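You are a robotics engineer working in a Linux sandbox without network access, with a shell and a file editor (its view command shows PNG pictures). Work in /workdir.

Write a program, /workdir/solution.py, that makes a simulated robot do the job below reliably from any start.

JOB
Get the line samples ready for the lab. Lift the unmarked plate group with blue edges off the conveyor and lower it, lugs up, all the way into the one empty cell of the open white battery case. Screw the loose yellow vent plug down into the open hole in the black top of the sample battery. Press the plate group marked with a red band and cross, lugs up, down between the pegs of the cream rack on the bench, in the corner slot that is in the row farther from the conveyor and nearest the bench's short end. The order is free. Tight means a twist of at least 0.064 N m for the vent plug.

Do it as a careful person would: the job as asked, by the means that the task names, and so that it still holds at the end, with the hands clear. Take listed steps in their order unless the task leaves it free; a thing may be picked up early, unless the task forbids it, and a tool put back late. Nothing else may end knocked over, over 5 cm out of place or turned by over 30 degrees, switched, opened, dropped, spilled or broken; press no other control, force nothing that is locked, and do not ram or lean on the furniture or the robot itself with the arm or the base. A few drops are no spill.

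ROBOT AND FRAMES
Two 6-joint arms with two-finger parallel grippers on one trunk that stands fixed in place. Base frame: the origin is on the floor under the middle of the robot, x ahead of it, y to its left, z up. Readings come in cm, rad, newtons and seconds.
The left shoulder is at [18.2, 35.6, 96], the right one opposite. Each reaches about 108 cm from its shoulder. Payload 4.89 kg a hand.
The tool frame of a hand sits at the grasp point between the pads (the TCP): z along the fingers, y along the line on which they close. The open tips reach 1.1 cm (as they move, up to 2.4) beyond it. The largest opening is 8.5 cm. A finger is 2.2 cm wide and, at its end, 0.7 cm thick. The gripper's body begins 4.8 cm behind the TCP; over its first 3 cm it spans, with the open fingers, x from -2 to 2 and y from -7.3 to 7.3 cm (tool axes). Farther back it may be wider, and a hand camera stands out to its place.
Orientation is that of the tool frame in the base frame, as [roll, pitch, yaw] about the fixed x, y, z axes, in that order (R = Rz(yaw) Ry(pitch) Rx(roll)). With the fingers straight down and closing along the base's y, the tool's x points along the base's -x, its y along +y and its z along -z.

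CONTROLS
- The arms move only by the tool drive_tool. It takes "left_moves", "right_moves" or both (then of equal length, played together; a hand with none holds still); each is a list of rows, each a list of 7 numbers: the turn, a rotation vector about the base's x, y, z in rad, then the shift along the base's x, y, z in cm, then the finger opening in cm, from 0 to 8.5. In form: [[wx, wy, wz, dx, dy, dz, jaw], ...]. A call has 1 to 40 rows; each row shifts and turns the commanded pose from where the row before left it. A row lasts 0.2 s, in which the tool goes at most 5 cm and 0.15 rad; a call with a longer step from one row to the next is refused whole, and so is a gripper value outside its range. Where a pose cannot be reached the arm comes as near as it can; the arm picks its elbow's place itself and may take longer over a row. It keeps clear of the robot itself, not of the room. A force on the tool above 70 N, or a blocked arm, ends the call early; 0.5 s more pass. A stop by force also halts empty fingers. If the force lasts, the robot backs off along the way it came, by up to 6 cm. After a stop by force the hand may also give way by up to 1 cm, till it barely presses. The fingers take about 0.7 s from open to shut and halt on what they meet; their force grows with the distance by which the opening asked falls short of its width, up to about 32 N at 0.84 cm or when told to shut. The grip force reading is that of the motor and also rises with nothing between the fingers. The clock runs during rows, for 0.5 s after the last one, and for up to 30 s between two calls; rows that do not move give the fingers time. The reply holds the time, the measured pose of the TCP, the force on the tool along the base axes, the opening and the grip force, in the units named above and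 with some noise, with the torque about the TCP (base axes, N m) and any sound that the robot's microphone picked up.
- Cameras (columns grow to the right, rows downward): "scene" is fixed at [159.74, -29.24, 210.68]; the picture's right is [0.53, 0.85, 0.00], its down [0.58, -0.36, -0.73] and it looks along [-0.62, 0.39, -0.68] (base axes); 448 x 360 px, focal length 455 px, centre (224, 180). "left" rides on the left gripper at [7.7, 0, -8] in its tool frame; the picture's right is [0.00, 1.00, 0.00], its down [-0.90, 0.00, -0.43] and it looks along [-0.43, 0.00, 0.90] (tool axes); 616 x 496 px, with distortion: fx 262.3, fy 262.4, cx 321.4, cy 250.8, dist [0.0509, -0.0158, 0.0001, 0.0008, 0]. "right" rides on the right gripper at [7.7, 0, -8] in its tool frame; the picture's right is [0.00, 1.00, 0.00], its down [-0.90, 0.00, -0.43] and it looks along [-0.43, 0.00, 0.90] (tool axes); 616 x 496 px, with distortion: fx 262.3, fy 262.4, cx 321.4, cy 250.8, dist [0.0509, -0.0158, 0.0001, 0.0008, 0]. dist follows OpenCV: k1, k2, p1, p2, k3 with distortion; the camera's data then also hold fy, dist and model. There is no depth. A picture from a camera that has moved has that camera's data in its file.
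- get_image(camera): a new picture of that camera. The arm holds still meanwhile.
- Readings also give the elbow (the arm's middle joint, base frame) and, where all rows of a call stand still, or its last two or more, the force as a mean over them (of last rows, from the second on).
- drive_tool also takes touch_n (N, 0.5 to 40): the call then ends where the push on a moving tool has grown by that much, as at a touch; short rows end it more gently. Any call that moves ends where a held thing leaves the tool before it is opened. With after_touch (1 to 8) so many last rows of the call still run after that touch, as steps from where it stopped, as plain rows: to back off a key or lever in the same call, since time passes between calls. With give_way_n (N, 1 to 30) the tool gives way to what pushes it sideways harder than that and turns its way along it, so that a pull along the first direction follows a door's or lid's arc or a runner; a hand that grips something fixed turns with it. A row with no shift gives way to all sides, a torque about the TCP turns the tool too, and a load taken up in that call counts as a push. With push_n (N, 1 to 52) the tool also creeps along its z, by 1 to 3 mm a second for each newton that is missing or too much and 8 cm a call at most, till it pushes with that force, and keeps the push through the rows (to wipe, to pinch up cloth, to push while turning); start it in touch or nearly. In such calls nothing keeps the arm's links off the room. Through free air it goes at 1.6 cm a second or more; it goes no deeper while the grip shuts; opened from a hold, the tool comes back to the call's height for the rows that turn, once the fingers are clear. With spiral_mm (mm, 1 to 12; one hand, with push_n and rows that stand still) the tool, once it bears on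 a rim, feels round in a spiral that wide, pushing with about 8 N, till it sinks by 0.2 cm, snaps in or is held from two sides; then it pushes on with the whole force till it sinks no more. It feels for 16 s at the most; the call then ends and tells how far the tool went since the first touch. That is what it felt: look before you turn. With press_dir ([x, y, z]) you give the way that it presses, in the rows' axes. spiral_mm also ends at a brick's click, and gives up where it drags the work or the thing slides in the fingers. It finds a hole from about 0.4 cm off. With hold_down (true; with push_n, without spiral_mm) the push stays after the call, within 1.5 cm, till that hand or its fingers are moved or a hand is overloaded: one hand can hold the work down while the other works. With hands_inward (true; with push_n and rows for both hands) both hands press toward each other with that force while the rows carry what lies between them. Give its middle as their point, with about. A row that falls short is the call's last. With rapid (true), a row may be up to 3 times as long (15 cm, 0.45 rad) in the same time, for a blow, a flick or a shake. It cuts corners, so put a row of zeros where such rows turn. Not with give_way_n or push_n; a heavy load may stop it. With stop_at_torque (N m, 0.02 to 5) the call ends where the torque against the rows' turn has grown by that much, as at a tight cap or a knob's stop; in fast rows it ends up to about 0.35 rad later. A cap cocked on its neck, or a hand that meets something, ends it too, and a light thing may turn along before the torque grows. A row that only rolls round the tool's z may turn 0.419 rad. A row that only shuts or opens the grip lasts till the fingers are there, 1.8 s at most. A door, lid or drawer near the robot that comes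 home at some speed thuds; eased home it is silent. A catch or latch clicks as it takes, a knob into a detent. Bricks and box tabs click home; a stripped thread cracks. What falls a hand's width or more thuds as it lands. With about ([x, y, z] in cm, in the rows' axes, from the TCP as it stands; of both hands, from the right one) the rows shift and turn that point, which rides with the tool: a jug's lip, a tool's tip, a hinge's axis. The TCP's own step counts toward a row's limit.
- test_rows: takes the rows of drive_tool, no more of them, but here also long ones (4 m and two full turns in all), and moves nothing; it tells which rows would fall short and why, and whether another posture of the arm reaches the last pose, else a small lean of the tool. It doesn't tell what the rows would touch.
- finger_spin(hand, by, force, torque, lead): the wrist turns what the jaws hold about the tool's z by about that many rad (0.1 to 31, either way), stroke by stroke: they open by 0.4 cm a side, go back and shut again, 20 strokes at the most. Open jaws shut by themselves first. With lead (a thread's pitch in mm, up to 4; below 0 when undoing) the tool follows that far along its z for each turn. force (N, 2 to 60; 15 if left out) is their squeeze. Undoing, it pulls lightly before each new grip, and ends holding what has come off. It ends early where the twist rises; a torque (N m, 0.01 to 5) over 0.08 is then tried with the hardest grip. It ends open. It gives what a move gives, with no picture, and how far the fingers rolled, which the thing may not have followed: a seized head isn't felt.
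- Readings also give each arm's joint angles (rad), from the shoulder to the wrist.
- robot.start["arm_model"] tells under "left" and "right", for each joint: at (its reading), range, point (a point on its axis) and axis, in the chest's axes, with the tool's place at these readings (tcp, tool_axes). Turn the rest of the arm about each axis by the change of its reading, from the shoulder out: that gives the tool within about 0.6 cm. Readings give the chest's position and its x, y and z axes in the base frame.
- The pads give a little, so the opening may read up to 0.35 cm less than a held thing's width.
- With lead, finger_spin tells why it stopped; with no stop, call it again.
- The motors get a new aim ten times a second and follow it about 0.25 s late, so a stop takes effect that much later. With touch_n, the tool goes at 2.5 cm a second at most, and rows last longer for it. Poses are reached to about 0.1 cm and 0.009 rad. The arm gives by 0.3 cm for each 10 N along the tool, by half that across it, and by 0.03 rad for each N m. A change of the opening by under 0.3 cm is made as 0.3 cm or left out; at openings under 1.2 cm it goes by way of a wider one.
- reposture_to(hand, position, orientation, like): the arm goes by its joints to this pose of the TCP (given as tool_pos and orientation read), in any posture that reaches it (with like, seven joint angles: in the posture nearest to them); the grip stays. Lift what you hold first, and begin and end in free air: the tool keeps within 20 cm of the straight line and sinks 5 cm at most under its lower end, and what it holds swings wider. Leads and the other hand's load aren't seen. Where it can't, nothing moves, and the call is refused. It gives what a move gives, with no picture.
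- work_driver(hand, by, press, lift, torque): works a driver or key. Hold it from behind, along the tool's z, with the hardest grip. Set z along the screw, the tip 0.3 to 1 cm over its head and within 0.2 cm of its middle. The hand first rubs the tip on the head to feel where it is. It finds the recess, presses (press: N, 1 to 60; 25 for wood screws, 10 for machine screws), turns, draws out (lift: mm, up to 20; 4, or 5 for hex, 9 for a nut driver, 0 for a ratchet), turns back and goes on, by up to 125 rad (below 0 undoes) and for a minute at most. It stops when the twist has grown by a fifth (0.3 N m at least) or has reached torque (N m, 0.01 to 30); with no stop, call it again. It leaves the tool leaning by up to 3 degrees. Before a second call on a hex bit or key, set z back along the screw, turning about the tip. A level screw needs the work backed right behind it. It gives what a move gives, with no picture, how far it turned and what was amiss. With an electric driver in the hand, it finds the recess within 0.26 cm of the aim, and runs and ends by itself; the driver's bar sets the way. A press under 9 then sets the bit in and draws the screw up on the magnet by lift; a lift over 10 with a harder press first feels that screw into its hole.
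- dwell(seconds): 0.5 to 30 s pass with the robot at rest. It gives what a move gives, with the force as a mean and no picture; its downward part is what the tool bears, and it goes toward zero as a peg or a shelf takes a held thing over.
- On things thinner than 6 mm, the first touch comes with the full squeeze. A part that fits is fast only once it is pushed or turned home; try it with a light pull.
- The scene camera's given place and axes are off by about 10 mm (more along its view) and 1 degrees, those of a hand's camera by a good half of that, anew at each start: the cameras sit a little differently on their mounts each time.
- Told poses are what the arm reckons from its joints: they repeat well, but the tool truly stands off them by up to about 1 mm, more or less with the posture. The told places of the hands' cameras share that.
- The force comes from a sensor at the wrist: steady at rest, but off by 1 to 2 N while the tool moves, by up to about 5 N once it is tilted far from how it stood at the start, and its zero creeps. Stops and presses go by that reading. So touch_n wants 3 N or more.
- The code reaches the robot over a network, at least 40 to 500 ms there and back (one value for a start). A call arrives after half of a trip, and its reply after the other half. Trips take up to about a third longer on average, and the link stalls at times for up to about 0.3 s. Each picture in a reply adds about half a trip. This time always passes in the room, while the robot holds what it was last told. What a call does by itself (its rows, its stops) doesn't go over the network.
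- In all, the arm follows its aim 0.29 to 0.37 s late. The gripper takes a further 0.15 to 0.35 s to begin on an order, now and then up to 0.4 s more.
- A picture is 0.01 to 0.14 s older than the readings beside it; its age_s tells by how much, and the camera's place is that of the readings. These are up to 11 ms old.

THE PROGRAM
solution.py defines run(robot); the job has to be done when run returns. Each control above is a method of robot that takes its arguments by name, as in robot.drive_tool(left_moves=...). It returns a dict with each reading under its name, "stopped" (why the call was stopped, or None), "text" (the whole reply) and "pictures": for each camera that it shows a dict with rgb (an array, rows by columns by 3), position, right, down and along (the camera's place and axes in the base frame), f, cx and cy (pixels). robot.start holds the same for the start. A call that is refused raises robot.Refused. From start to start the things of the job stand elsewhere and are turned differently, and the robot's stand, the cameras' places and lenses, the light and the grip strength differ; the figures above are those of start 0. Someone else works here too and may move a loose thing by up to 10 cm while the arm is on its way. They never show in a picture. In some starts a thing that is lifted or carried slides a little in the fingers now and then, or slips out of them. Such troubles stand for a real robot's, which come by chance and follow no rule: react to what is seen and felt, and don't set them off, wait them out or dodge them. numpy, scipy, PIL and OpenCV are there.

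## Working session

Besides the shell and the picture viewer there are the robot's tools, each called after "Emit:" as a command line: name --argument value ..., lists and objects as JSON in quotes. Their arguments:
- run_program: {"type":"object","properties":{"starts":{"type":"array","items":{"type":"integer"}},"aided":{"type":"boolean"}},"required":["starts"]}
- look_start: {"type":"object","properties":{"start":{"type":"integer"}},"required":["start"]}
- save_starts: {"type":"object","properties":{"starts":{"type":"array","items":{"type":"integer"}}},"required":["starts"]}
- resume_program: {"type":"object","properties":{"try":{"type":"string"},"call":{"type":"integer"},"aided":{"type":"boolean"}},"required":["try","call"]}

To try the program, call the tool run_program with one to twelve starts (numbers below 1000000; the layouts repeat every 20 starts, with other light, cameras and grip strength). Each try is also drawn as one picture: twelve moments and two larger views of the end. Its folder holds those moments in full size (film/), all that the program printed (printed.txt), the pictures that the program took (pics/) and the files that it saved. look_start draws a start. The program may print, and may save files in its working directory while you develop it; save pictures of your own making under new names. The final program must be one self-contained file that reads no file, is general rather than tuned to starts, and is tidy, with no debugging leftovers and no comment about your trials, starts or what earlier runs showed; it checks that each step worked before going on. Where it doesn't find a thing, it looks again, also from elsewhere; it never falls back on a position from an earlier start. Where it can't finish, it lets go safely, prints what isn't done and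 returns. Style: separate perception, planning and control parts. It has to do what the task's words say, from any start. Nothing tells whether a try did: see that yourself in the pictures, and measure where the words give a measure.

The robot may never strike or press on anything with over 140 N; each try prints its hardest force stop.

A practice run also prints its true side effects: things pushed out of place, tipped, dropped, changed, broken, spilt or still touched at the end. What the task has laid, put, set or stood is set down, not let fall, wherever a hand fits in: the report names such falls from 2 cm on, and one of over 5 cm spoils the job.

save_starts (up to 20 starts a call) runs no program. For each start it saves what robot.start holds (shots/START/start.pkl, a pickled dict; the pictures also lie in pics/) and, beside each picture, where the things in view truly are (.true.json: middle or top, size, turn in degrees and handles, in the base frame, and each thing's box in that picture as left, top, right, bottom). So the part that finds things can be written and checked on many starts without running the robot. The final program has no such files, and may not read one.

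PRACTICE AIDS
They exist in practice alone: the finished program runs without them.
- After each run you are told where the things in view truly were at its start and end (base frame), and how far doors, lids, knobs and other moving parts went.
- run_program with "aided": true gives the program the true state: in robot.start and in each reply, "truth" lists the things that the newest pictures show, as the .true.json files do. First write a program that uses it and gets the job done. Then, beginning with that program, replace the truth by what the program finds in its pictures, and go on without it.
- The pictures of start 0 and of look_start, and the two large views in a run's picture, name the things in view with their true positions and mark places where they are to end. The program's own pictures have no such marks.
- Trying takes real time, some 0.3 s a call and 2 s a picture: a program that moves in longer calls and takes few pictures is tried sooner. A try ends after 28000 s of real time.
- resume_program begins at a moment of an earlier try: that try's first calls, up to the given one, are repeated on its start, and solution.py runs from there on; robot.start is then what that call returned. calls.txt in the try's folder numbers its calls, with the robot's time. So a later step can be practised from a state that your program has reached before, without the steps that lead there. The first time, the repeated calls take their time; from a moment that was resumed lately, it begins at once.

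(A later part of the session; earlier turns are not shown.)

```bash
cd /workdir/dev; cat s2b_fit.py s2c_things.py
```

```text
# ======================================================================================================
# Perception: finding things from above, and fitting their edges
# ======================================================================================================

class Ground:
    """A patch of the room seen from above, onto which the pictures are laid at a given height."""
    CELL = 0.25

    def __init__(self, views, low=(15, -80), high=(135, 90)):
        self.views, self.low = views, np.array(low, float)
        self.grid = np.stack(np.meshgrid(*(np.arange(a, b, self.CELL) for a, b in zip(low, high))), -1)

    def evidence(self, layer, *levels):
        """How well the pictures agree that a quality is there; what few pictures see counts for less."""
        total, count = np.zeros((2, *self.grid.shape[:2]), np.float32)
        for view, z in itertools.product(self.views, levels):
            points = np.dstack([self.grid, np.full(self.grid.shape[:2], z)])
            pixels = view.project(points)
            seen = view.sees(pixels) & (np.linalg.norm(points - view.place, axis=-1) < 75)
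            total += seen * np.sqrt(sample(view.layer(layer), pixels).clip(0))
            count += seen
        return (total / (count + 0.3 * len(levels))) ** 2

    def stencil(self, patches, heading, radius):
        """Patches (x, y, length, width, weight) as a kernel; each weight is spread over its patch."""
        n = int(radius / self.CELL) + 1
        local = np.stack(np.meshgrid(*[np.arange(-n, n + 1) * self.CELL] * 2), -1) @ turn(heading)[:2, :2]
        kernel = np.zeros(local.shape[:2], np.float32)
        for x, y, length, width, weight in patches:
            inside = np.clip((np.array([length, width]) / 2 - np.abs(local - [x, y])) / self.CELL + 0.5, 0, 1).prod(-1)
            kernel += weight * inside / inside.sum()
        return kernel

    def search(self, clues, headings, count=3, apart=3.0):
        """The best places (score, point, heading) for clues, which are pairs of an evidence map and patches."""
        radius = max(np.hypot(abs(x) + a / 2, abs(y) + b / 2) for _, patches in clues for x, y, a, b, _ in patches)
        best, angle = np.full((2, *self.grid.shape[:2]), -9.0)
        for heading in headings:
            score = sum(cv2.filter2D(image, -1, self.stencil(patches, heading, radius), borderType=cv2.BORDER_CONSTANT)
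                        for image, patches in clues)
            angle[score > best] = heading
            best = np.maximum(best, score)
        places = []
        for _ in range(count):
            peak = np.unravel_index(best.argmax(), best.shape)
            places.append((float(best[peak]), self.grid[peak], float(angle[peak])))
            best[np.linalg.norm(self.grid - self.grid[peak], axis=-1) < apart] = -9.0
        return places


@dataclass
class Edges:
    """Sample points on edges of a thing, in its own frame, that show as a step or a line in one layer."""
    layer: str
    points: np.ndarray
    tangents: np.ndarray
    inward: np.ndarray      # toward the side where the layer is high
    faces: np.ndarray       # two normals: the edge shows where the first faces the camera and the second does not
    line_width: float = 0.0


def edges(layer, segments, spacing=0.5, line_width=0.0):
    """Edges from segments (start, end, inward, shown face, hidden face)."""
    rows = []
    for a, b, *rest in (np.array(segment, float) for segment in segments):
        count = max(1, int(np.linalg.norm(b - a) / spacing))
        rows += [[a + (b - a) * (k + 0.5) / count, (b - a) / np.linalg.norm(b - a), *rest] for k in range(count)]
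    rows = np.array(rows)
    return Edges(layer, rows[:, 0], rows[:, 1], rows[:, 2], rows[:, 3:], line_width)


def mirrored(segments):
    """The segments with their mirror images in x and y."""
    return [np.array(segment) * [x, y, 1] for segment in segments for x in (-1, 1) for y in (-1, 1)]


def box_outline(low, high, keep):
    """The edges of a box whose shown and hidden face `keep` accepts."""
    corners, segments = np.array([low, high], float), []
    for (i, j), first, second in itertools.product(itertools.permutations(range(3), 2), (0, 1), (0, 1)):
        a, b = corners.copy()
        a[i] = b[i] = corners[first, i]
        a[j] = b[j] = corners[second, j]
        faces = (2 * first - 1) * np.eye(3)[i], (2 * second - 1) * np.eye(3)[j]
        if keep(*faces):
            segments.append((a, b, -faces[0] - faces[1], *faces))
    return segments


def painted(corners):
    """The edges of a convex patch on a level face."""
    corners = np.array(corners, float)
    return [(a, b, corners.mean(0) - (a + b) / 2, UP, -UP) for a, b in zip(corners, np.roll(corners, -1, 0))]


def rectangle(length, width, z):
    return [(x * length / 2, y * width / 2, z) for x, y in ((-1, -1), (1, -1), (1, 1), (-1, 1))]


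def cylinder_outline(x, y, radius, height, foot=0.0):
    segments = []
    for angle, (z, cap) in itertools.product(range(0, 360, 15), ((foot, -UP), (foot + height, UP))):
        out, across = direction(angle), 0.1 * direction(angle + 90)
        middle = np.array([x, y, z]) + radius * out
        segments += [(middle - across, middle + across, -out - cap, *faces) for faces in ((out, cap), (cap, out))]
    return segments


@dataclass
class Fit:
    point: np.ndarray
    axes: np.ndarray
    score: float            # near 1 where the edges that should show do so, near 0 where none does
    weakest: float          # the same for the part of the model that agrees least
    samples: int

    def box(self, size):
        return Box(self.point, bearing(self.axes[:, 0]), size)


PROFILE = np.linspace(-1, 1, 81)
PIVOT = 10 * UP             # a held group leans about a point near the fingers


def nudged(point, axes, step):
    """A pose after a step (x, y, z, and turns about x, y, z in degrees) in its own frame."""
    turned = axes @ Rotation.from_rotvec(step[3:], degrees=True).as_matrix()
    return point + axes @ step[:3] + (axes - turned) @ PIVOT, turned


def probe(view, part, point, axes, spans, screens):
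    """Edge strength across each visible sample, and how far along that profile a step of the pose moves it."""
    world = point + part.points @ axes.T
    toward = view.place - world
    distance = np.linalg.norm(toward, axis=1)
    facing = np.einsum('nkj,nj->nk', part.faces @ axes.T, toward) / distance[:, None]
    flat = (part.faces[:, 0] == -part.faces[:, 1]).all(1)
    pixels = view.project(world)
    shown = (facing[:, 0] > 0.25 * flat) & (facing[:, 1] < 0) & view.sees(pixels) & (distance < 70)
    for screen in screens:
        sight = world[:, None] + toward[:, None] * np.linspace(0.04, 0.9, 16)[:, None]
        shown &= screen.distance(sight.reshape(-1, 3)).reshape(len(world), -1).min(1) > 0
    if not shown.any():
        return None
    local, world, pixels, scale = part.points[shown], world[shown], pixels[shown], view.lens[0, 0] / distance[shown]
    run = view.project(world + 0.05 * part.tangents[shown] @ axes.T) - pixels
    run /= np.linalg.norm(run, axis=1, keepdims=True) + 1e-9
    across = run[:, ::-1] * [1, -1]
    across *= np.sign(((view.project(world + 0.05 * part.inward[shown] @ axes.T) - pixels) * across).sum(1))[:, None]
    moves = np.zeros((len(world), 6))
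    for k in np.flatnonzero(spans):
        moved, turned = nudged(point, axes, 0.01 * np.eye(6)[k])
        moves[:, k] = ((view.project(moved + local @ turned.T) - pixels) * across).sum(1) / 0.01
    extent = np.maximum(np.abs(moves) @ spans, 4.0)
    blur = np.maximum(np.maximum(extent / 14, 1.0), 0.04 * scale)

    def values(offset):
        centres = pixels[:, None] + (PROFILE * extent[:, None] + offset[:, None])[..., None] * across[:, None]
        spread = (0.12 * scale).clip(1.0, 4.0)[:, None, None] * run[:, None]
        return sum(sample(view.layer(part.layer), centres + k * spread) for k in (-1, 0, 1)) / 3

    if part.line_width:
        half = np.maximum(part.line_width * scale, 1.5 * blur)
        strength = values(0 * half) - (values(half) + values(-half)) / 2
    else:
        strength = (values(blur) - values(-blur) + values(0.5 * blur) - values(-0.5 * blur)) / 1.5
    strength = strength.clip(0) * view.sees(pixels[:, None] + (PROFILE * extent[:, None])[..., None] * across[:, None])
    strength /= strength.max(1, keepdims=True) + 0.04
    return strength, moves / extent[:, None], np.sqrt(scale / 10).clip(0.5, 1.3)


def fit_edges(views, model, point, axes, spans, screens=(), finest=0.04):
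    """Moves a model, by up to about `spans`, to where its edges agree best with the pictures."""
    spans = np.array(spans, float)
    free = np.flatnonzero(spans)
    ticks = np.linspace(-1, 1, 9 if len(free) < 4 else 7)
    steps = np.zeros((len(ticks) ** len(free), 6))
    steps[:, free] = list(itertools.product(ticks, repeat=len(free)))
    while True:
        found = [(*seen, np.full(len(seen[0]), k)) for view in views for k, part in enumerate(model)
                 if (seen := probe(view, part, point, axes, spans, screens))]
        if not found:
            return Fit(point, axes, 0.0, 0.0, 0)
        strength, moves, weight, part = (np.concatenate(column) for column in zip(*found))
        index = ((moves * spans).astype(np.float32) @ steps.T.astype(np.float32) * 40 + 40.5).astype(np.intp)
        agreement = np.take_along_axis(strength, index, 1)
        scores = weight @ agreement / weight.sum() - 0.002 * (steps ** 2).sum(1)
        best = scores.argmax()
        point, axes = nudged(point, axes, steps[best] * spans)
        if spans[:3].max() < 4 * finest:
            weakest = min(agreement[part == k, best].mean() for k in set(part))
            return Fit(point, axes, float(scores[best]), float(weakest), len(weight))
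        spans = spans * 0.5


# ======================================================================================================
# Perception: the things of the job
# ======================================================================================================

CELL_X = (np.arange(CELLS) - (CELLS - 1) / 2) * PITCH
VENT_Y = 2.27
SLOTS = [(x, y) for x in (-10.25, 10.25) for y in (-11.25, -3.75, 3.75, 11.25)]
END, SIDE = np.eye(3)[:2]


def pegs_of(slot):
    """The pegs round a slot of the rack, as (x, y, length, width)."""
    x, y = slot
    return [(x + a, y + b, 1.4, 0.6) for a in (-3.5, 3.5) for b in (-2.45, 2.45)] + [(x + a, y, 0.6, 2.2) for a in (-6.5, 6.5)]


def upright(first, second):
    return first[2] == second[2] == 0


def upper(first, second):
    return first[2] + second[2] > 0


def upper_without(face):
    return lambda first, second: upper(first, second) and not (first + second) @ face


PEGS = [peg for slot in SLOTS for peg in pegs_of(slot)]
SEPARATORS = mirrored([((5.85, 1.55, 0.5), (5.85, 1.55, 13), -END - SIDE, END, SIDE),
                       ((5.85, 1.55, 0.5), (5.85, 1.55, 13), -END - SIDE, 0.7 * (END + SIDE), END),
                       ((5.5, 1.6, 0.5), (5.5, 1.6, 12), END - SIDE, END, -SIDE),
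                       ((5.9, 0, 0.4), (5.9, 1.5, 0.4), UP, END, -UP),
                       ((5.8, 0, 13.6), (5.8, 1.5, 13.6), -UP, END, UP),
                       ((0, 1.5, 13.6), (3.4, 1.5, 13.6), -UP - SIDE, UP, SIDE),
                       ((0, 1.5, 13.6), (3.4, 1.5, 13.6), -UP - SIDE, SIDE, UP),
                       ((0, 1.8, 12.8), (5.2, 1.8, 12.8), UP - SIDE, SIDE, -SIDE)])
SEAMS = [((5.85 * x, y, 1), (5.85 * x, y, 12.8), SIDE, x * END, -x * END) for x in (-1, 1) for y in 0.68 * np.arange(-2, 3)]
PLATES = box_outline((-5.35, -1.9, 0), (5.35, 1.9, 12.3), lambda a, b: (a[1] or b[1]) and not upper(a, b))
CROSSES = mirrored([((-4, 1.85, 1.95), (4, 1.85, 10.05), UP, SIDE, -SIDE)])
BLUE_GROUP_MODEL = [edges('violet', SEPARATORS, 0.4), edges('violet', SEAMS, 1.0, 0.34)]
RED_GROUP_MODEL = [edges('violet', SEPARATORS, 0.8), edges('dark', PLATES, 0.8), edges('red', CROSSES, 1.0, 0.9),
                   edges('red', painted(rectangle(2.5, 3.5, GROUP[2])), 0.2)]
WALL_X = np.r_[CELL_X - PITCH / 2, CELL_X[-1] + PITCH / 2] * 1.005
CASE_MODEL = [edges('light', box_outline((x - 0.14, -6.1, 0), (x + 0.14, 6.1, CASE[2]), upper_without(SIDE))) for x in WALL_X]
CASE_MODEL += [edges('light', box_outline((-13.5, y - 0.14, 0), (13.5, y + 0.14, CASE[2]), upper_without(END))) for y in (-6.3, 6.3)]
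RACK_MODEL = [edges('dark', [side for x, y, a, b in pegs_of(slot) for side in box_outline(
    (x - a / 2, y - b / 2, RACK_PLATE + 0.2), (x + a / 2, y + b / 2, RACK_PLATE + 3.6), upright)], 1.6) for slot in SLOTS]
PLUG_MODEL = [edges('yellow', cylinder_outline(0, 0, PLUG_RADIUS, PLUG_HEIGHT - 0.15))]
BATTERY_MODEL = [edges('dark', box_outline((-14.1, -6.8, 15.6), (14.1, 6.8, 17.3), upper_without(face)), 1.0) for face in (END, SIDE)]
BATTERY_MODEL += [edges('yellow', [s for x in CELL_X for s in cylinder_outline(x, VENT_Y, PLUG_RADIUS, PLUG_HEIGHT, BATTERY[2])])]
BORE_MODEL = [edges('dark', painted([0.65 * direction(angle) for angle in range(0, 360, 15)]))]


def search_red_group(ground, level):
    band = [(0, 0, 2.3, 3.2, 1.0), (-3, 0, 2, 3, -0.5), (3, 0, 2, 3, -0.5)]
    body = [(-3, 0, 3, 3, 0.5), (3, 0, 3, 3, 0.5), (0, -3.2, 10, 1.5, -0.5), (0, 3.2, 10, 1.5, -0.5)]
    top = level + GROUP[2]
    return ground.search([(ground.evidence('red', top), band), (ground.evidence('violet', top), body)], range(0, 180, 10))


def search_blue_group(ground, level):
    body = [(0, 0, 11.5, 3, 1.0), (0, -3.2, 11, 2, -0.4), (0, 3.2, 11, 2, -0.4), (-8, 0, 3, 3, -0.2), (8, 0, 3, 3, -0.2)]
    top = level + GROUP[2]
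    return ground.search([(ground.evidence('violet', top - 0.3), body), (ground.evidence('red', top), [(0, 0, 3, 3, -2.0)])],
                         range(0, 180, 10), count=4)


def search_case(ground, level):
    lines = [(x, 0, 0.5, 12.5, 0.1) for x in np.r_[CELL_X - PITCH / 2, CELL_X[-1] + PITCH / 2]]
    lines += [(0, y, 27, 0.5, 0.2) for y in (-6.3, 6.3)] + [(0, y, 27, 0.6, -0.2) for y in (-7.1, -5.5, 5.5, 7.1)]
    lines += [(x, 0, 0.6, 13, -0.15) for x in (-14.4, 14.4)]
    return ground.search([(ground.evidence('light lines', level + CASE[2]), lines)], range(0, 180, 3))


def search_rack(ground, level):
    pegs = [(x, y, a + 0.3, b + 0.3, 1 / len(PEGS)) for x, y, a, b in PEGS] + [(0, 0, *RACK[:2], -1.0)]
    return ground.search([(ground.evidence('dark spots', level + 1.5, level + 3), pegs)], range(0, 180, 3))


def search_plug(ground, level):
    disc = [(0, 0, 2, 2, 1.0)] + [(x, y, 1.5, 1.5, -0.25) for x, y in ((3, 0), (-3, 0), (0, 3), (0, -3))]
    return ground.search([(ground.evidence('yellow', level + PLUG_HEIGHT / 2), disc)], [0])


def search_battery(ground, level):
    row = [(x, VENT_Y, 2, 2, 0.2) for x in CELL_X]
    lid = [(0, -2.5, 19, 5, 0.4), (0, 5.2, 26, 2, 0.2), (-13, 0, 1.6, 5, 0.2), (13, 0, 1.6, 5, 0.2),
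           (0, 8.5, 26, 2, -0.2), (0, -8.5, 26, 2, -0.2), (-16, 0, 3, 12, -0.2), (16, 0, 3, 12, -0.2)]
    top = level + BATTERY[2]
    return ground.search([(ground.evidence('yellow', top + 1.0), row), (ground.evidence('black', top), lid)], range(0, 360, 4))


@dataclass(frozen=True, eq=False)
class Kind:
    """What is known about a thing before it is seen."""
    name: str
    size: tuple
    level: float
    search: object
    model: list
    least_score: float
    least_part: float = 0.0
    turn_span: float = 6.0

    def fit(self, views, foot, heading, screens, span=1.3):
        return fit_edges(views, self.model, foot, turn(heading), [span, span, 0, 0, 0, self.turn_span], screens)

    def convincing(self, fit):
        return fit.samples >= 20 and fit.score >= self.least_score and fit.weakest >= self.least_part

    def refit(self, views, box, screens):
        """The thing's exact place if it still stands at about `box`, else None."""
        fit = self.fit(views, box.foot, box.heading, screens)
        return fit.box(self.size) if self.convincing(fit) and np.linalg.norm(fit.point - box.foot) < 1.8 else None

    def find(self, views, screens):
        """The thing's place anywhere in the pictures, or None."""
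        found = []
        for strength, point, heading in self.search(Ground(views), self.level):
            fit = self.fit(views, at_height(point, self.level), heading, screens)
            if self.convincing(fit):
                found.append((strength * (fit.score + fit.weakest), fit))
        return max(found, key=lambda pair: pair[0])[1].box(self.size) if found else None


WITH_LUGS = GROUP + LUG_HEIGHT * UP
RED_GROUP = Kind('red-marked plate group', WITH_LUGS, BENCH_Z, search_red_group, RED_GROUP_MODEL, 0.45)
BLUE_GROUP = Kind('blue-edged plate group', WITH_LUGS, BELT_Z, search_blue_group, BLUE_GROUP_MODEL, 0.55)
OPEN_CASE = Kind('open case', CASE, BENCH_Z, search_case, CASE_MODEL, 0.45)
PEG_RACK = Kind('rack', RACK, BENCH_Z, search_rack, RACK_MODEL, 0.36, 0.17)
LOOSE_PLUG = Kind('loose vent plug', (2.7, 2.7, PLUG_HEIGHT), BENCH_Z, search_plug, PLUG_MODEL, 0.55, turn_span=0)
SAMPLE_BATTERY = Kind('sample battery', BATTERY + 2.3 * UP, BENCH_Z, search_battery, BATTERY_MODEL, 0.35, 0.2)


@dataclass
class Hold:
    """How a thing sits in a hand: its foot and axes in the tool frame."""
    point: np.ndarray
    axes: np.ndarray

    @classmethod
    def of(cls, point, axes, tcp, tool_axes):
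        return cls((point - tcp) @ tool_axes, tool_axes.T @ axes)

    def seen_from(self, tcp, tool_axes):
        return tcp + tool_axes @ self.point, tool_axes @ self.axes

    def pose_for(self, hand, box):
        """The tool pose at which the thing stands upright as `box`."""
        axes = turn(box.heading) @ self.axes.T
        return unwound(hand, Pose.of(box.foot - axes @ self.point, axes, 0.0))


def cell_texture(views, case, x):
    """How strongly the top of a cell is striped by plates."""
    points = np.array([[case.point(x + a, y, 13.6) for a in np.arange(-1.5, 1.5, 0.1)] for y in np.arange(-3, 3.1, 0.5)])
    stripes = []
    for view in views:
        sight = view.place - points
        at_rim = (points + sight * (CASE[2] - 13.6) / sight[..., 2:] - case.foot) @ turn(case.heading)
        pixels = view.project(points)
        seen = view.sees(pixels) & (np.abs(at_rim[..., :2] - [x, 0]) < [1.8, 5.8]).all(-1) & (np.linalg.norm(sight, axis=-1) < 40)
        light = sample(view.layer('light'), pixels)
        stripes += list(np.abs(light[:, :-6] + light[:, 6:] - 2 * light[:, 3:-3])[seen[:, :-6] & seen[:, 6:]])
    return np.mean(stripes) if len(stripes) > 30 else np.inf


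def empty_cell(views, case):
    """The place along the case of the one cell that shows no plates."""
    texture = np.array([cell_texture(views, case, x) for x in CELL_X])
    least, next_least = np.sort(texture)[:2]
    if not least < 0.55 * next_least < np.inf:
        raise Trouble('the pictures show no single empty cell')
    return CELL_X[texture.argmin()]


def open_vents(views, battery):
    """The places along the battery of the vents that show no yellow plug."""
    def yellow(x):
        values = []
        for view in views:
            pixels = view.project(battery.point(x, VENT_Y, BATTERY[2] + 1.2))
            values += [sample(view.layer('yellow'), pixels)] if view.sees(pixels) else []
        return np.mean(values) if values else 1.0

    return [x for x in CELL_X if yellow(x) < 0.4]


def rack_slot(rack, conveyor):
    """The corner slot in the row farther from the conveyor, at the end of the bench where the robot stands."""
    x = max((-10.25, 10.25), key=lambda x: abs((rack.point(x) - conveyor.foot) @ direction(conveyor.heading)))
    y = min((-11.25, 11.25), key=lambda y: np.linalg.norm(rack.point(x, y)[:2]))
    return Box(rack.point(x, y, RACK_PLATE), rack.heading, WITH_LUGS)
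```

```bash
cd /workdir/dev; cat s3_plan.py s3b_grips.py
```

```text
# ======================================================================================================
# Planning: reach and clearance
# ======================================================================================================

ARM_BASE = np.array([6.0, -42.0, 96.0])      # of the right arm; the left arm is its mirror image
UPPER_ARM, FOREARM, WRIST_OFFSET, WRIST_LINK, TOOL_LENGTH = 42.5, 39.2, 13.4, 10.0, 24.2
JOINT_LOW = np.array([-2.967, -1.658, 0.035, -1.152, -2.967, -3.054])
JOINT_HIGH = np.array([2.967, 1.955, 2.862, 4.765, 2.967, 3.054])
CAMERA_PLACE = np.array([7.7, 0.0, -8.0])


def tip_reach(gap):
    """How far the finger tips reach beyond the TCP at this opening."""
    return np.sqrt(5.75 ** 2 - (gap / 2 - 0.55) ** 2) - 3.3


def hand_spheres(gap, tips=True):
    """The hand as rows (x, y, z, radius) in the tool frame."""
    e, y = tip_reach(gap), gap / 2
    side = [(x, y + 0.7, e - 3.0, 0.7) for x in (-0.5, 0.5)] + [(x, y + 1.2, e - 4.3, 0.8) for x in (-1.2, 1.2)]
    side += [(0, y + 2.1, e - 4.7, 1.3), (0, 4.2 + y / 2, -4.8, 1.0), (0, 5.9 + y / 8, -7.2, 1.1), (0, 2.5, -8.5, 2.3)]
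    if tips:
        side += [(x, y + out, e - back, out) for x in (-0.7, 0.7) for out, back in ((0.45, 0.45), (0.6, 1.6))]
    middle = [(0, 0, -7.0, 2.2), (0, 0, -12.5, 4.3), (0, 0, -16.0, 4.2), (0, 0, -20.0, 4.3), (0, 0, -24.2, 4.3),
              (0, 0, -28.0, 4.3), (8.3, 0, -9.8, 2.1), (5.5, 0, -11.3, 1.0)]
    return np.array(side + [(x, -y, z, r) for x, y, z, r in side] + middle)


@dataclass
class Posture:
    slack: np.ndarray       # how much farther the arm could stretch; below zero where it cannot take the pose
    roll: np.ndarray        # the last joint, in rad
    links: np.ndarray       # the arm as spheres, one set for each pose


def posture(hand, points, axes):
    """Solves the arm, elbow up, for many tool poses at once."""
    mirror = np.array([1.0, -1.0 if hand == 'left' else 1.0, 1.0])
    axes = axes * mirror[:, None] * mirror
    wrist = points * mirror - ARM_BASE - TOOL_LENGTH * axes[:, :, 2]
    pan = np.arctan2(wrist[:, 1], wrist[:, 0]) - np.arcsin(
        WRIST_OFFSET / np.maximum(np.hypot(wrist[:, 0], wrist[:, 1]), WRIST_OFFSET))
    plane = Rotation.from_rotvec(pan[:, None] * UP).as_matrix()
    out, side = plane[:, :, 0], plane[:, :, 1]
    q = plane.transpose(0, 2, 1) @ axes
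    swing = np.arctan2(-q[:, 0, 2], -q[:, 2, 2])
    r = (wrist * out).sum(1) - WRIST_LINK * np.cos(swing)
    z = wrist[:, 2] + WRIST_LINK * np.sin(swing)
    span = np.hypot(r, z)
    bend = np.arccos(np.clip((span ** 2 - UPPER_ARM ** 2 - FOREARM ** 2) / (2 * UPPER_ARM * FOREARM), -1, 1))
    lift = np.arctan2(r, z) - np.arctan2(FOREARM * np.sin(bend), UPPER_ARM + FOREARM * np.cos(bend))
    roll = np.arctan2(q[:, 1, 0], q[:, 1, 1])
    joints = np.stack([pan, lift, np.maximum(bend, 0.1), lift + bend - swing, np.arccos(q[:, 1, 2]), roll], 1)
    usable = ((joints > JOINT_LOW + 0.05) & (joints < JOINT_HIGH - 0.05)).all(1) & (np.abs(q[:, 1, 2]) < 0.95)
    elbow = UPPER_ARM * (np.sin(lift)[:, None] * out + np.cos(lift)[:, None] * UP)
    end = r[:, None] * out + z[:, None] * UP
    links = []
    for a, b, radius, count in ((13.8 * side, elbow + 13.8 * side, 5.2, 10), (elbow + 2 * side, elbow + 15 * side, 5.7, 4),
                                (elbow + 0.7 * side, end + 0.7 * side, 4.0, 12), (end - 3 * side, end + 13 * side, 4.2, 6),
                                (1.38 * (end + WRIST_OFFSET * side) - 0.38 * wrist, wrist, 4.2, 6)):
        centres = (a[:, None] + np.linspace(0, 1, count)[:, None] * (b - a)[:, None] + ARM_BASE) * mirror
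        links.append(np.concatenate([centres, np.full((len(a), count, 1), radius)], 2))
    return Posture(np.where(usable, UPPER_ARM + FOREARM - span, -99.0), roll, np.concatenate(links, 1))


def stacked(poses):
    angles = [[pose.heading, 180 - pose.tilt] for pose in poses]
    return np.array([pose.point for pose in poses]), Rotation.from_euler('ZY', angles, degrees=True).as_matrix()


def body(hand, poses, spheres):
    """Slack of the arm, and the spheres of arm and hand, at each of the poses."""
    points, axes = stacked(poses)
    arm = posture(hand, points, axes)
    placed = np.repeat(spheres[None], len(poses), 0)
    placed[:, :, :3] = points[:, None] + spheres[:, :3] @ axes.transpose(0, 2, 1)
    return arm, np.concatenate([arm.links, placed], 1)


def room(hand, poses, spheres, obstacles):
    """The arm's posture, and its clearance from the obstacles, at each of the poses."""
    arm, parts = body(hand, poses, spheres)
    rows = parts.reshape(-1, 4)
    gaps = [(obstacle.distance(rows[:, :3]) - rows[:, 3]).reshape(len(poses), -1).min(1) for obstacle in obstacles]
    return arm, np.min(gaps + [np.full(len(poses), 99.0)], 0)


def assess(hand, poses, spheres, obstacles):
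    """The least slack of the arm and the least clearance from the obstacles along a path."""
    arm, clearance = room(hand, poses, spheres, obstacles)
    return arm.slack.min() if np.all(np.abs(np.diff(arm.roll)) < 2.0) else -99.0, clearance.min()


def between(start, goal, step=2.0, angle=6.0):
    """Poses along a straight move, without its start."""
    count = int(max(1, np.ceil(np.linalg.norm(goal.point - start.point) / step),
                    np.ceil(np.hypot(goal.heading - start.heading, goal.tilt - start.tilt) / angle)))
    return [Pose(start.point + t * (goal.point - start.point), start.heading + t * (goal.heading - start.heading),
                 start.tilt + t * (goal.tilt - start.tilt)) for t in np.arange(1, count + 1) / count]


def along(waypoints, step=2.0, angle=6.0):
    return [pose for a, b in zip(waypoints, waypoints[1:]) for pose in between(a, b, step, angle)]


def arm_base(hand):
    return ARM_BASE * [1, -1 if hand == 'left' else 1, 1]


def unwound(hand, pose):
    """The same pose, with its heading counted so that the wrist need not turn through its stop."""
    out = pose.point - arm_base(hand)
    ahead = bearing(out) + (1 if hand == 'left' else -1) * np.degrees(np.arctan2(WRIST_OFFSET, np.hypot(*out[:2])))
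    return replace(pose, heading=ahead + wrap(pose.heading - ahead))


@dataclass
class Spheres:
    """An obstacle made of rows (x, y, z, radius)."""
    rows: np.ndarray

    def distance(self, points):
        return (cdist(points, self.rows[:, :3]) - self.rows[:, 3]).min(1)


def route(hand, start, goal, spheres, obstacles, margin=2.5):
    """Waypoints to the goal: straight if that is free, else by way of higher and nearer places."""
    needed = min(margin, assess(hand, [start, goal], spheres, obstacles)[1] - 0.15)

    def raised(pose, height, inward):
        point = pose.point - inward * direction(bearing(pose.point - arm_base(hand)))
        return replace(pose, point=at_height(point, max(height, pose.point[2])))

    options = [[]]
    for height, inward in itertools.product((116, 122, 127, 132), (0, 6, 14, 25)):
        up, over = raised(start, height, inward), raised(goal, height, inward)
        options += [[up], [over], [up, over], [raised(start, height, 0), over], [up, raised(goal, height, 0)]]

    def length(vias):
        return np.linalg.norm(np.diff([pose.point for pose in [start, *vias, goal]], axis=0), axis=1).sum()

    for vias in sorted(options, key=length):
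        slack, clearance = assess(hand, along([start, *vias, goal]), spheres, obstacles)
        if slack > 0.1 and clearance >= needed:
            return [*vias, goal]
    raise Trouble(f'no free way for the {hand} hand')


def viewpoint(hand, target, heading, tilt, distance, spheres, obstacles, screens):
    """A pose near the one asked for from which the hand's camera sees the target beyond the fingers."""
    ray = np.array([-sind(13), 0.0, cosd(13)])
    options = itertools.product(range(-10, 65, 5), (0, 15, -15, 30, -30, 50, -50, 75, -75), (0, 4, 8, 14, 22))
    for lean, swing, back in sorted(options, key=lambda o: abs(o[0]) + 0.7 * abs(o[1]) + 2 * o[2]):
        pose = Pose(target, heading + swing, tilt + lean)
        sight = target - np.linspace(4, distance + back, 12)[:, None] * (pose.axes @ ray)
        if all(screen.distance(sight).min() > 1.2 for screen in screens):
            pose = unwound(hand, replace(pose, point=sight[-1] - pose.axes @ CAMERA_PLACE))
            slack, clearance = assess(hand, [pose], spheres, obstacles)
            if slack > 2 and clearance > 3.5:
                return pose
    raise Trouble(f'the {hand} hand finds no place to look from')


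# ======================================================================================================
# Planning: grips
# ======================================================================================================

# Grips on the faces of a plate group that keep the palm and knuckles off its lugs: the tilt,
# how far the TCP stays short of the group's middle, and how far it is below the top of the plates.
FACE_GRIPS = np.array([(20, 0.3, 1.3), (35, 0.3, 0.5), (45, 0.5, 0.15), (50, 0.7, 0.15), (55, 1.0, 0.0)])
WIDE, PLUG_OPEN, LUG_OPEN = 7.0, 3.7, 3.0    # finger openings round a group, the plug and a lug


def face_grip(hand, group, tilt):
    short, depth = (np.interp(abs(tilt), FACE_GRIPS[:, 0], FACE_GRIPS[:, k]) for k in (1, 2))
    return unwound(hand, Pose(group.point(-np.sign(tilt) * short, 0, GROUP[2] - depth), group.heading, tilt))


def both_ways(box):
    return [box, box.facing(box.heading + 180)]


def laden(group, grip):
    """The spheres of a hand that holds the group."""
    points = np.array([group.point(x, 0, z) for x in (-4.3, -1.4, 1.4, 4.3) for z in (2, 5, 8, 11, 13.2)])
    return np.vstack([hand_spheres(GROUP[1]), np.c_[(points - grip.point) @ grip.axes, np.full(len(points), 2.6)]])


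def plan_bench_grip(hand, group, slot, obstacles):
    """A grip with which the group can be both lifted and lowered into the slot: (group, tilt, slot), facing the hand's way."""
    options = []
    for tilt, source, target in itertools.product((20, -20, 35, -35), both_ways(group), both_ways(slot)):
        poses = [face_grip(hand, box, tilt).shifted(z * UP) for box in (source, target) for z in range(0, 12, 2)]
        arm, clearance = room(hand, poses, hand_spheres(WIDE), obstacles)
        if arm.slack.min() > 0.5 and clearance.min() > 1.2:
            options.append((abs(tilt) + 5 * (tilt < 0) + 0.01 * abs(poses[0].heading - poses[-1].heading), source, tilt, target))
    if not options:
        raise Trouble('no grip reaches both the group and its slot')
    return min(options, key=lambda option: option[0])[1:]


def plan_belt_grip(hand, group, obstacles):
    """A grip at the middle of the group on the conveyor, or None. Its tilt leaves the far lug free for the other hand."""
    for tilt in range(50, 56):
        grip = face_grip(hand, group, tilt)
        slack, clearance = assess(hand, [grip], hand_spheres(WIDE), obstacles)
        if slack > 0.4 and clearance > 1.0:
            return grip
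    return None


def plan_drag(hand, group, obstacles, way=5.5):
    """For a group beyond reach: a grip at its near end, and the poses that draw it nearer along the prongs."""
    options = []
    for tilt, short, skew in itertools.product(range(40, 59, 2), (5.5, 5.9, 6.3), (0, -4, 4)):
        grip = unwound(hand, Pose(group.point(-short, 0, GROUP[2] - 0.9), group.heading + skew, tilt))
        path = [Pose(grip.point + 0.8 * UP * (0 < d < way) - d * direction(group.heading), grip.heading, tilt - 2 * d)
                for d in np.linspace(0, way, 9)]
        slack, clearance = assess(hand, path, hand_spheres(WIDE), obstacles)
        options.append((min(slack, 0.6) + min(slack, clearance - 0.5, 0.6) - 0.3 * short - 0.04 * abs(skew), slack, clearance, path))
    _, slack, clearance, path = max(options, key=lambda option: option[0])
    if slack < 0 or clearance < 0.3:
        raise Trouble('the group on the conveyor is out of reach')
    return path


def plan_lift(hand, grip, height):
    """The steepest way up; an arm at full stretch has to come nearer as it rises."""
    path, way = [], 0.0
    for rise in np.linspace(1.5, height, 8):
        poses = [grip.shifted(rise * UP - (way + more) * direction(grip.heading)) for more in np.arange(0, 12, 0.25)]
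        steps = np.argmax(room(hand, poses, hand_spheres(WIDE), [])[0].slack > min(0.2 + 0.1 * rise, 1.0))
        path.append(poses[steps])
        way += 0.25 * steps
    return path


def lug_pose(lug_top, heading, tilt, depth, gap=LUG_WIDTH):
    """The pose at which the lowest corners of the finger tips are `depth` below the top of a lug."""
    tips = Pose(lug_top + (1.1 * sind(tilt) - depth) * UP + sind(tilt) * direction(heading), heading, tilt)
    return tips.drawn_back(tip_reach(gap))


def plan_lug_grip(hand, group, seat_z, obstacles):
    """Heading and tilt for the second hand, which takes the group by the lug that is farther from the first."""
    lug = group.point(LUG_X, 0, WITH_LUGS[2])
    for tilt, side in itertools.product(range(0, 45, 5), (90, -90)):
        grip = unwound(hand, lug_pose(lug, group.heading + side, tilt, 1.0))
        poses = [grip.shifted(3 * UP).drawn_back(3), grip.shifted(3 * UP), grip]
        seated = grip.shifted((seat_z - group.foot[2]) * UP)
        slack, clearance = assess(hand, poses, hand_spheres(LUG_OPEN), obstacles)
        if min(slack, assess(hand, [seated], hand_spheres(LUG_OPEN), [])[0]) > 1.0 and clearance > 0.3:
            return grip.heading, tilt
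    raise Trouble('the second hand cannot reach the lug')


def plug_pose(foot, heading, tilt):
    """The pose at which the finger tips end just above the foot of a vent plug."""
    reach = tip_reach(2 * PLUG_RADIUS)
    point = foot + (reach * cosd(tilt) + 1.1 * sind(tilt) + 0.2) * UP - max(0, reach * sind(tilt) - 0.6) * direction(heading)
    return Pose(point, heading, tilt)


def battery_parts(battery, open_vent=None):
    """The battery as obstacles: its box, its plugs and its terminals."""
    parts = [Box(battery.foot, battery.heading, BATTERY - 0.3 * UP)]
    parts += [Box(battery.point(x, VENT_Y, BATTERY[2]), 0, LOOSE_PLUG.size, PLUG_RADIUS) for x in CELL_X if x != open_vent]
    return parts + [Box(battery.point(x, -4.3, BATTERY[2]), 0, (2.4, 2.4, 2.3), 1.2) for x in (-11.5, 11.5)]


@dataclass
class PlugPlan:
    tilt: float
    pick_heading: float
    first: float            # each stroke turns the hand from this heading ...
    last: float             # ... clockwise to this one


def plan_plug(hand, plug, battery, vent, obstacles):
    """The least tilt that lets the hand both pick the plug up and turn it in its hole."""
    hole = battery.point(vent, VENT_Y, BATTERY[2])
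    lid = battery_parts(battery, vent)
    options = []
    for tilt in range(0, 50, 5):
        headings = bearing(hole - arm_base(hand)) + np.arange(-75, 76, 5)
        arm, clearance = room(hand, [plug_pose(hole + z * UP, h, tilt) for z in (0, 2.5) for h in headings],
                              hand_spheres(PLUG_OPEN), lid + obstacles)
        free = ((arm.slack > 0.5) & (clearance > 0.1)).reshape(2, -1).all(0)
        stroke = max((list(h for h, _ in run) for ok, run in itertools.groupby(zip(headings, free), lambda p: p[1]) if ok),
                     key=len, default=[0])
        headings = bearing(plug.foot - arm_base(hand)) + np.arange(-150, 151, 10)
        arm, clearance = room(hand, [plug_pose(plug.foot + z * UP, h, tilt) for z in range(0, 22, 3) for h in headings],
                              hand_spheres(PLUG_OPEN + 1), obstacles + [battery])
        clearance = np.where(arm.slack > 0.5, clearance, -9).reshape(-1, len(headings)).min(0)
        best = (np.minimum(clearance, 3) - 0.005 * np.abs(headings - stroke[-1])).argmax()
        middle, half = np.mean(stroke), min(35, np.ptp(stroke) / 2)
        if half >= 10 and clearance[best] > 0.4:
            merit = min(half, 25) + 10 * min(clearance[best], 1.2) - 0.3 * tilt
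            options.append((merit, PlugPlan(tilt, headings[best], middle + half, middle - half)))
    if not options:
        raise Trouble('no grip reaches both the plug and its hole')
    return max(options, key=lambda option: option[0])[1]


def furniture(rack, conveyor):
    """The bench, the conveyor with its prongs and machine, and the post between the two."""
    boxes = [Box(np.array([110.0, 0.0, 0.0]), 0, (160, 240, BENCH_Z - 0.5))]
    if conveyor:
        boxes += [Box(conveyor.point(0, 0, -10), conveyor.heading, (28, 300, 11.5)),
                  Box(conveyor.point(3, 54), conveyor.heading, (24, 60, 35)),
                  Box(conveyor.point(-25, 40, -10), conveyor.heading, (20, 40, 19))]
    if conveyor and rack:
        boxes.append(Box(rack.foot + turn(conveyor.heading) @ [25, 5, 0], conveyor.heading, (8, 8, 120)))
    return boxes
```

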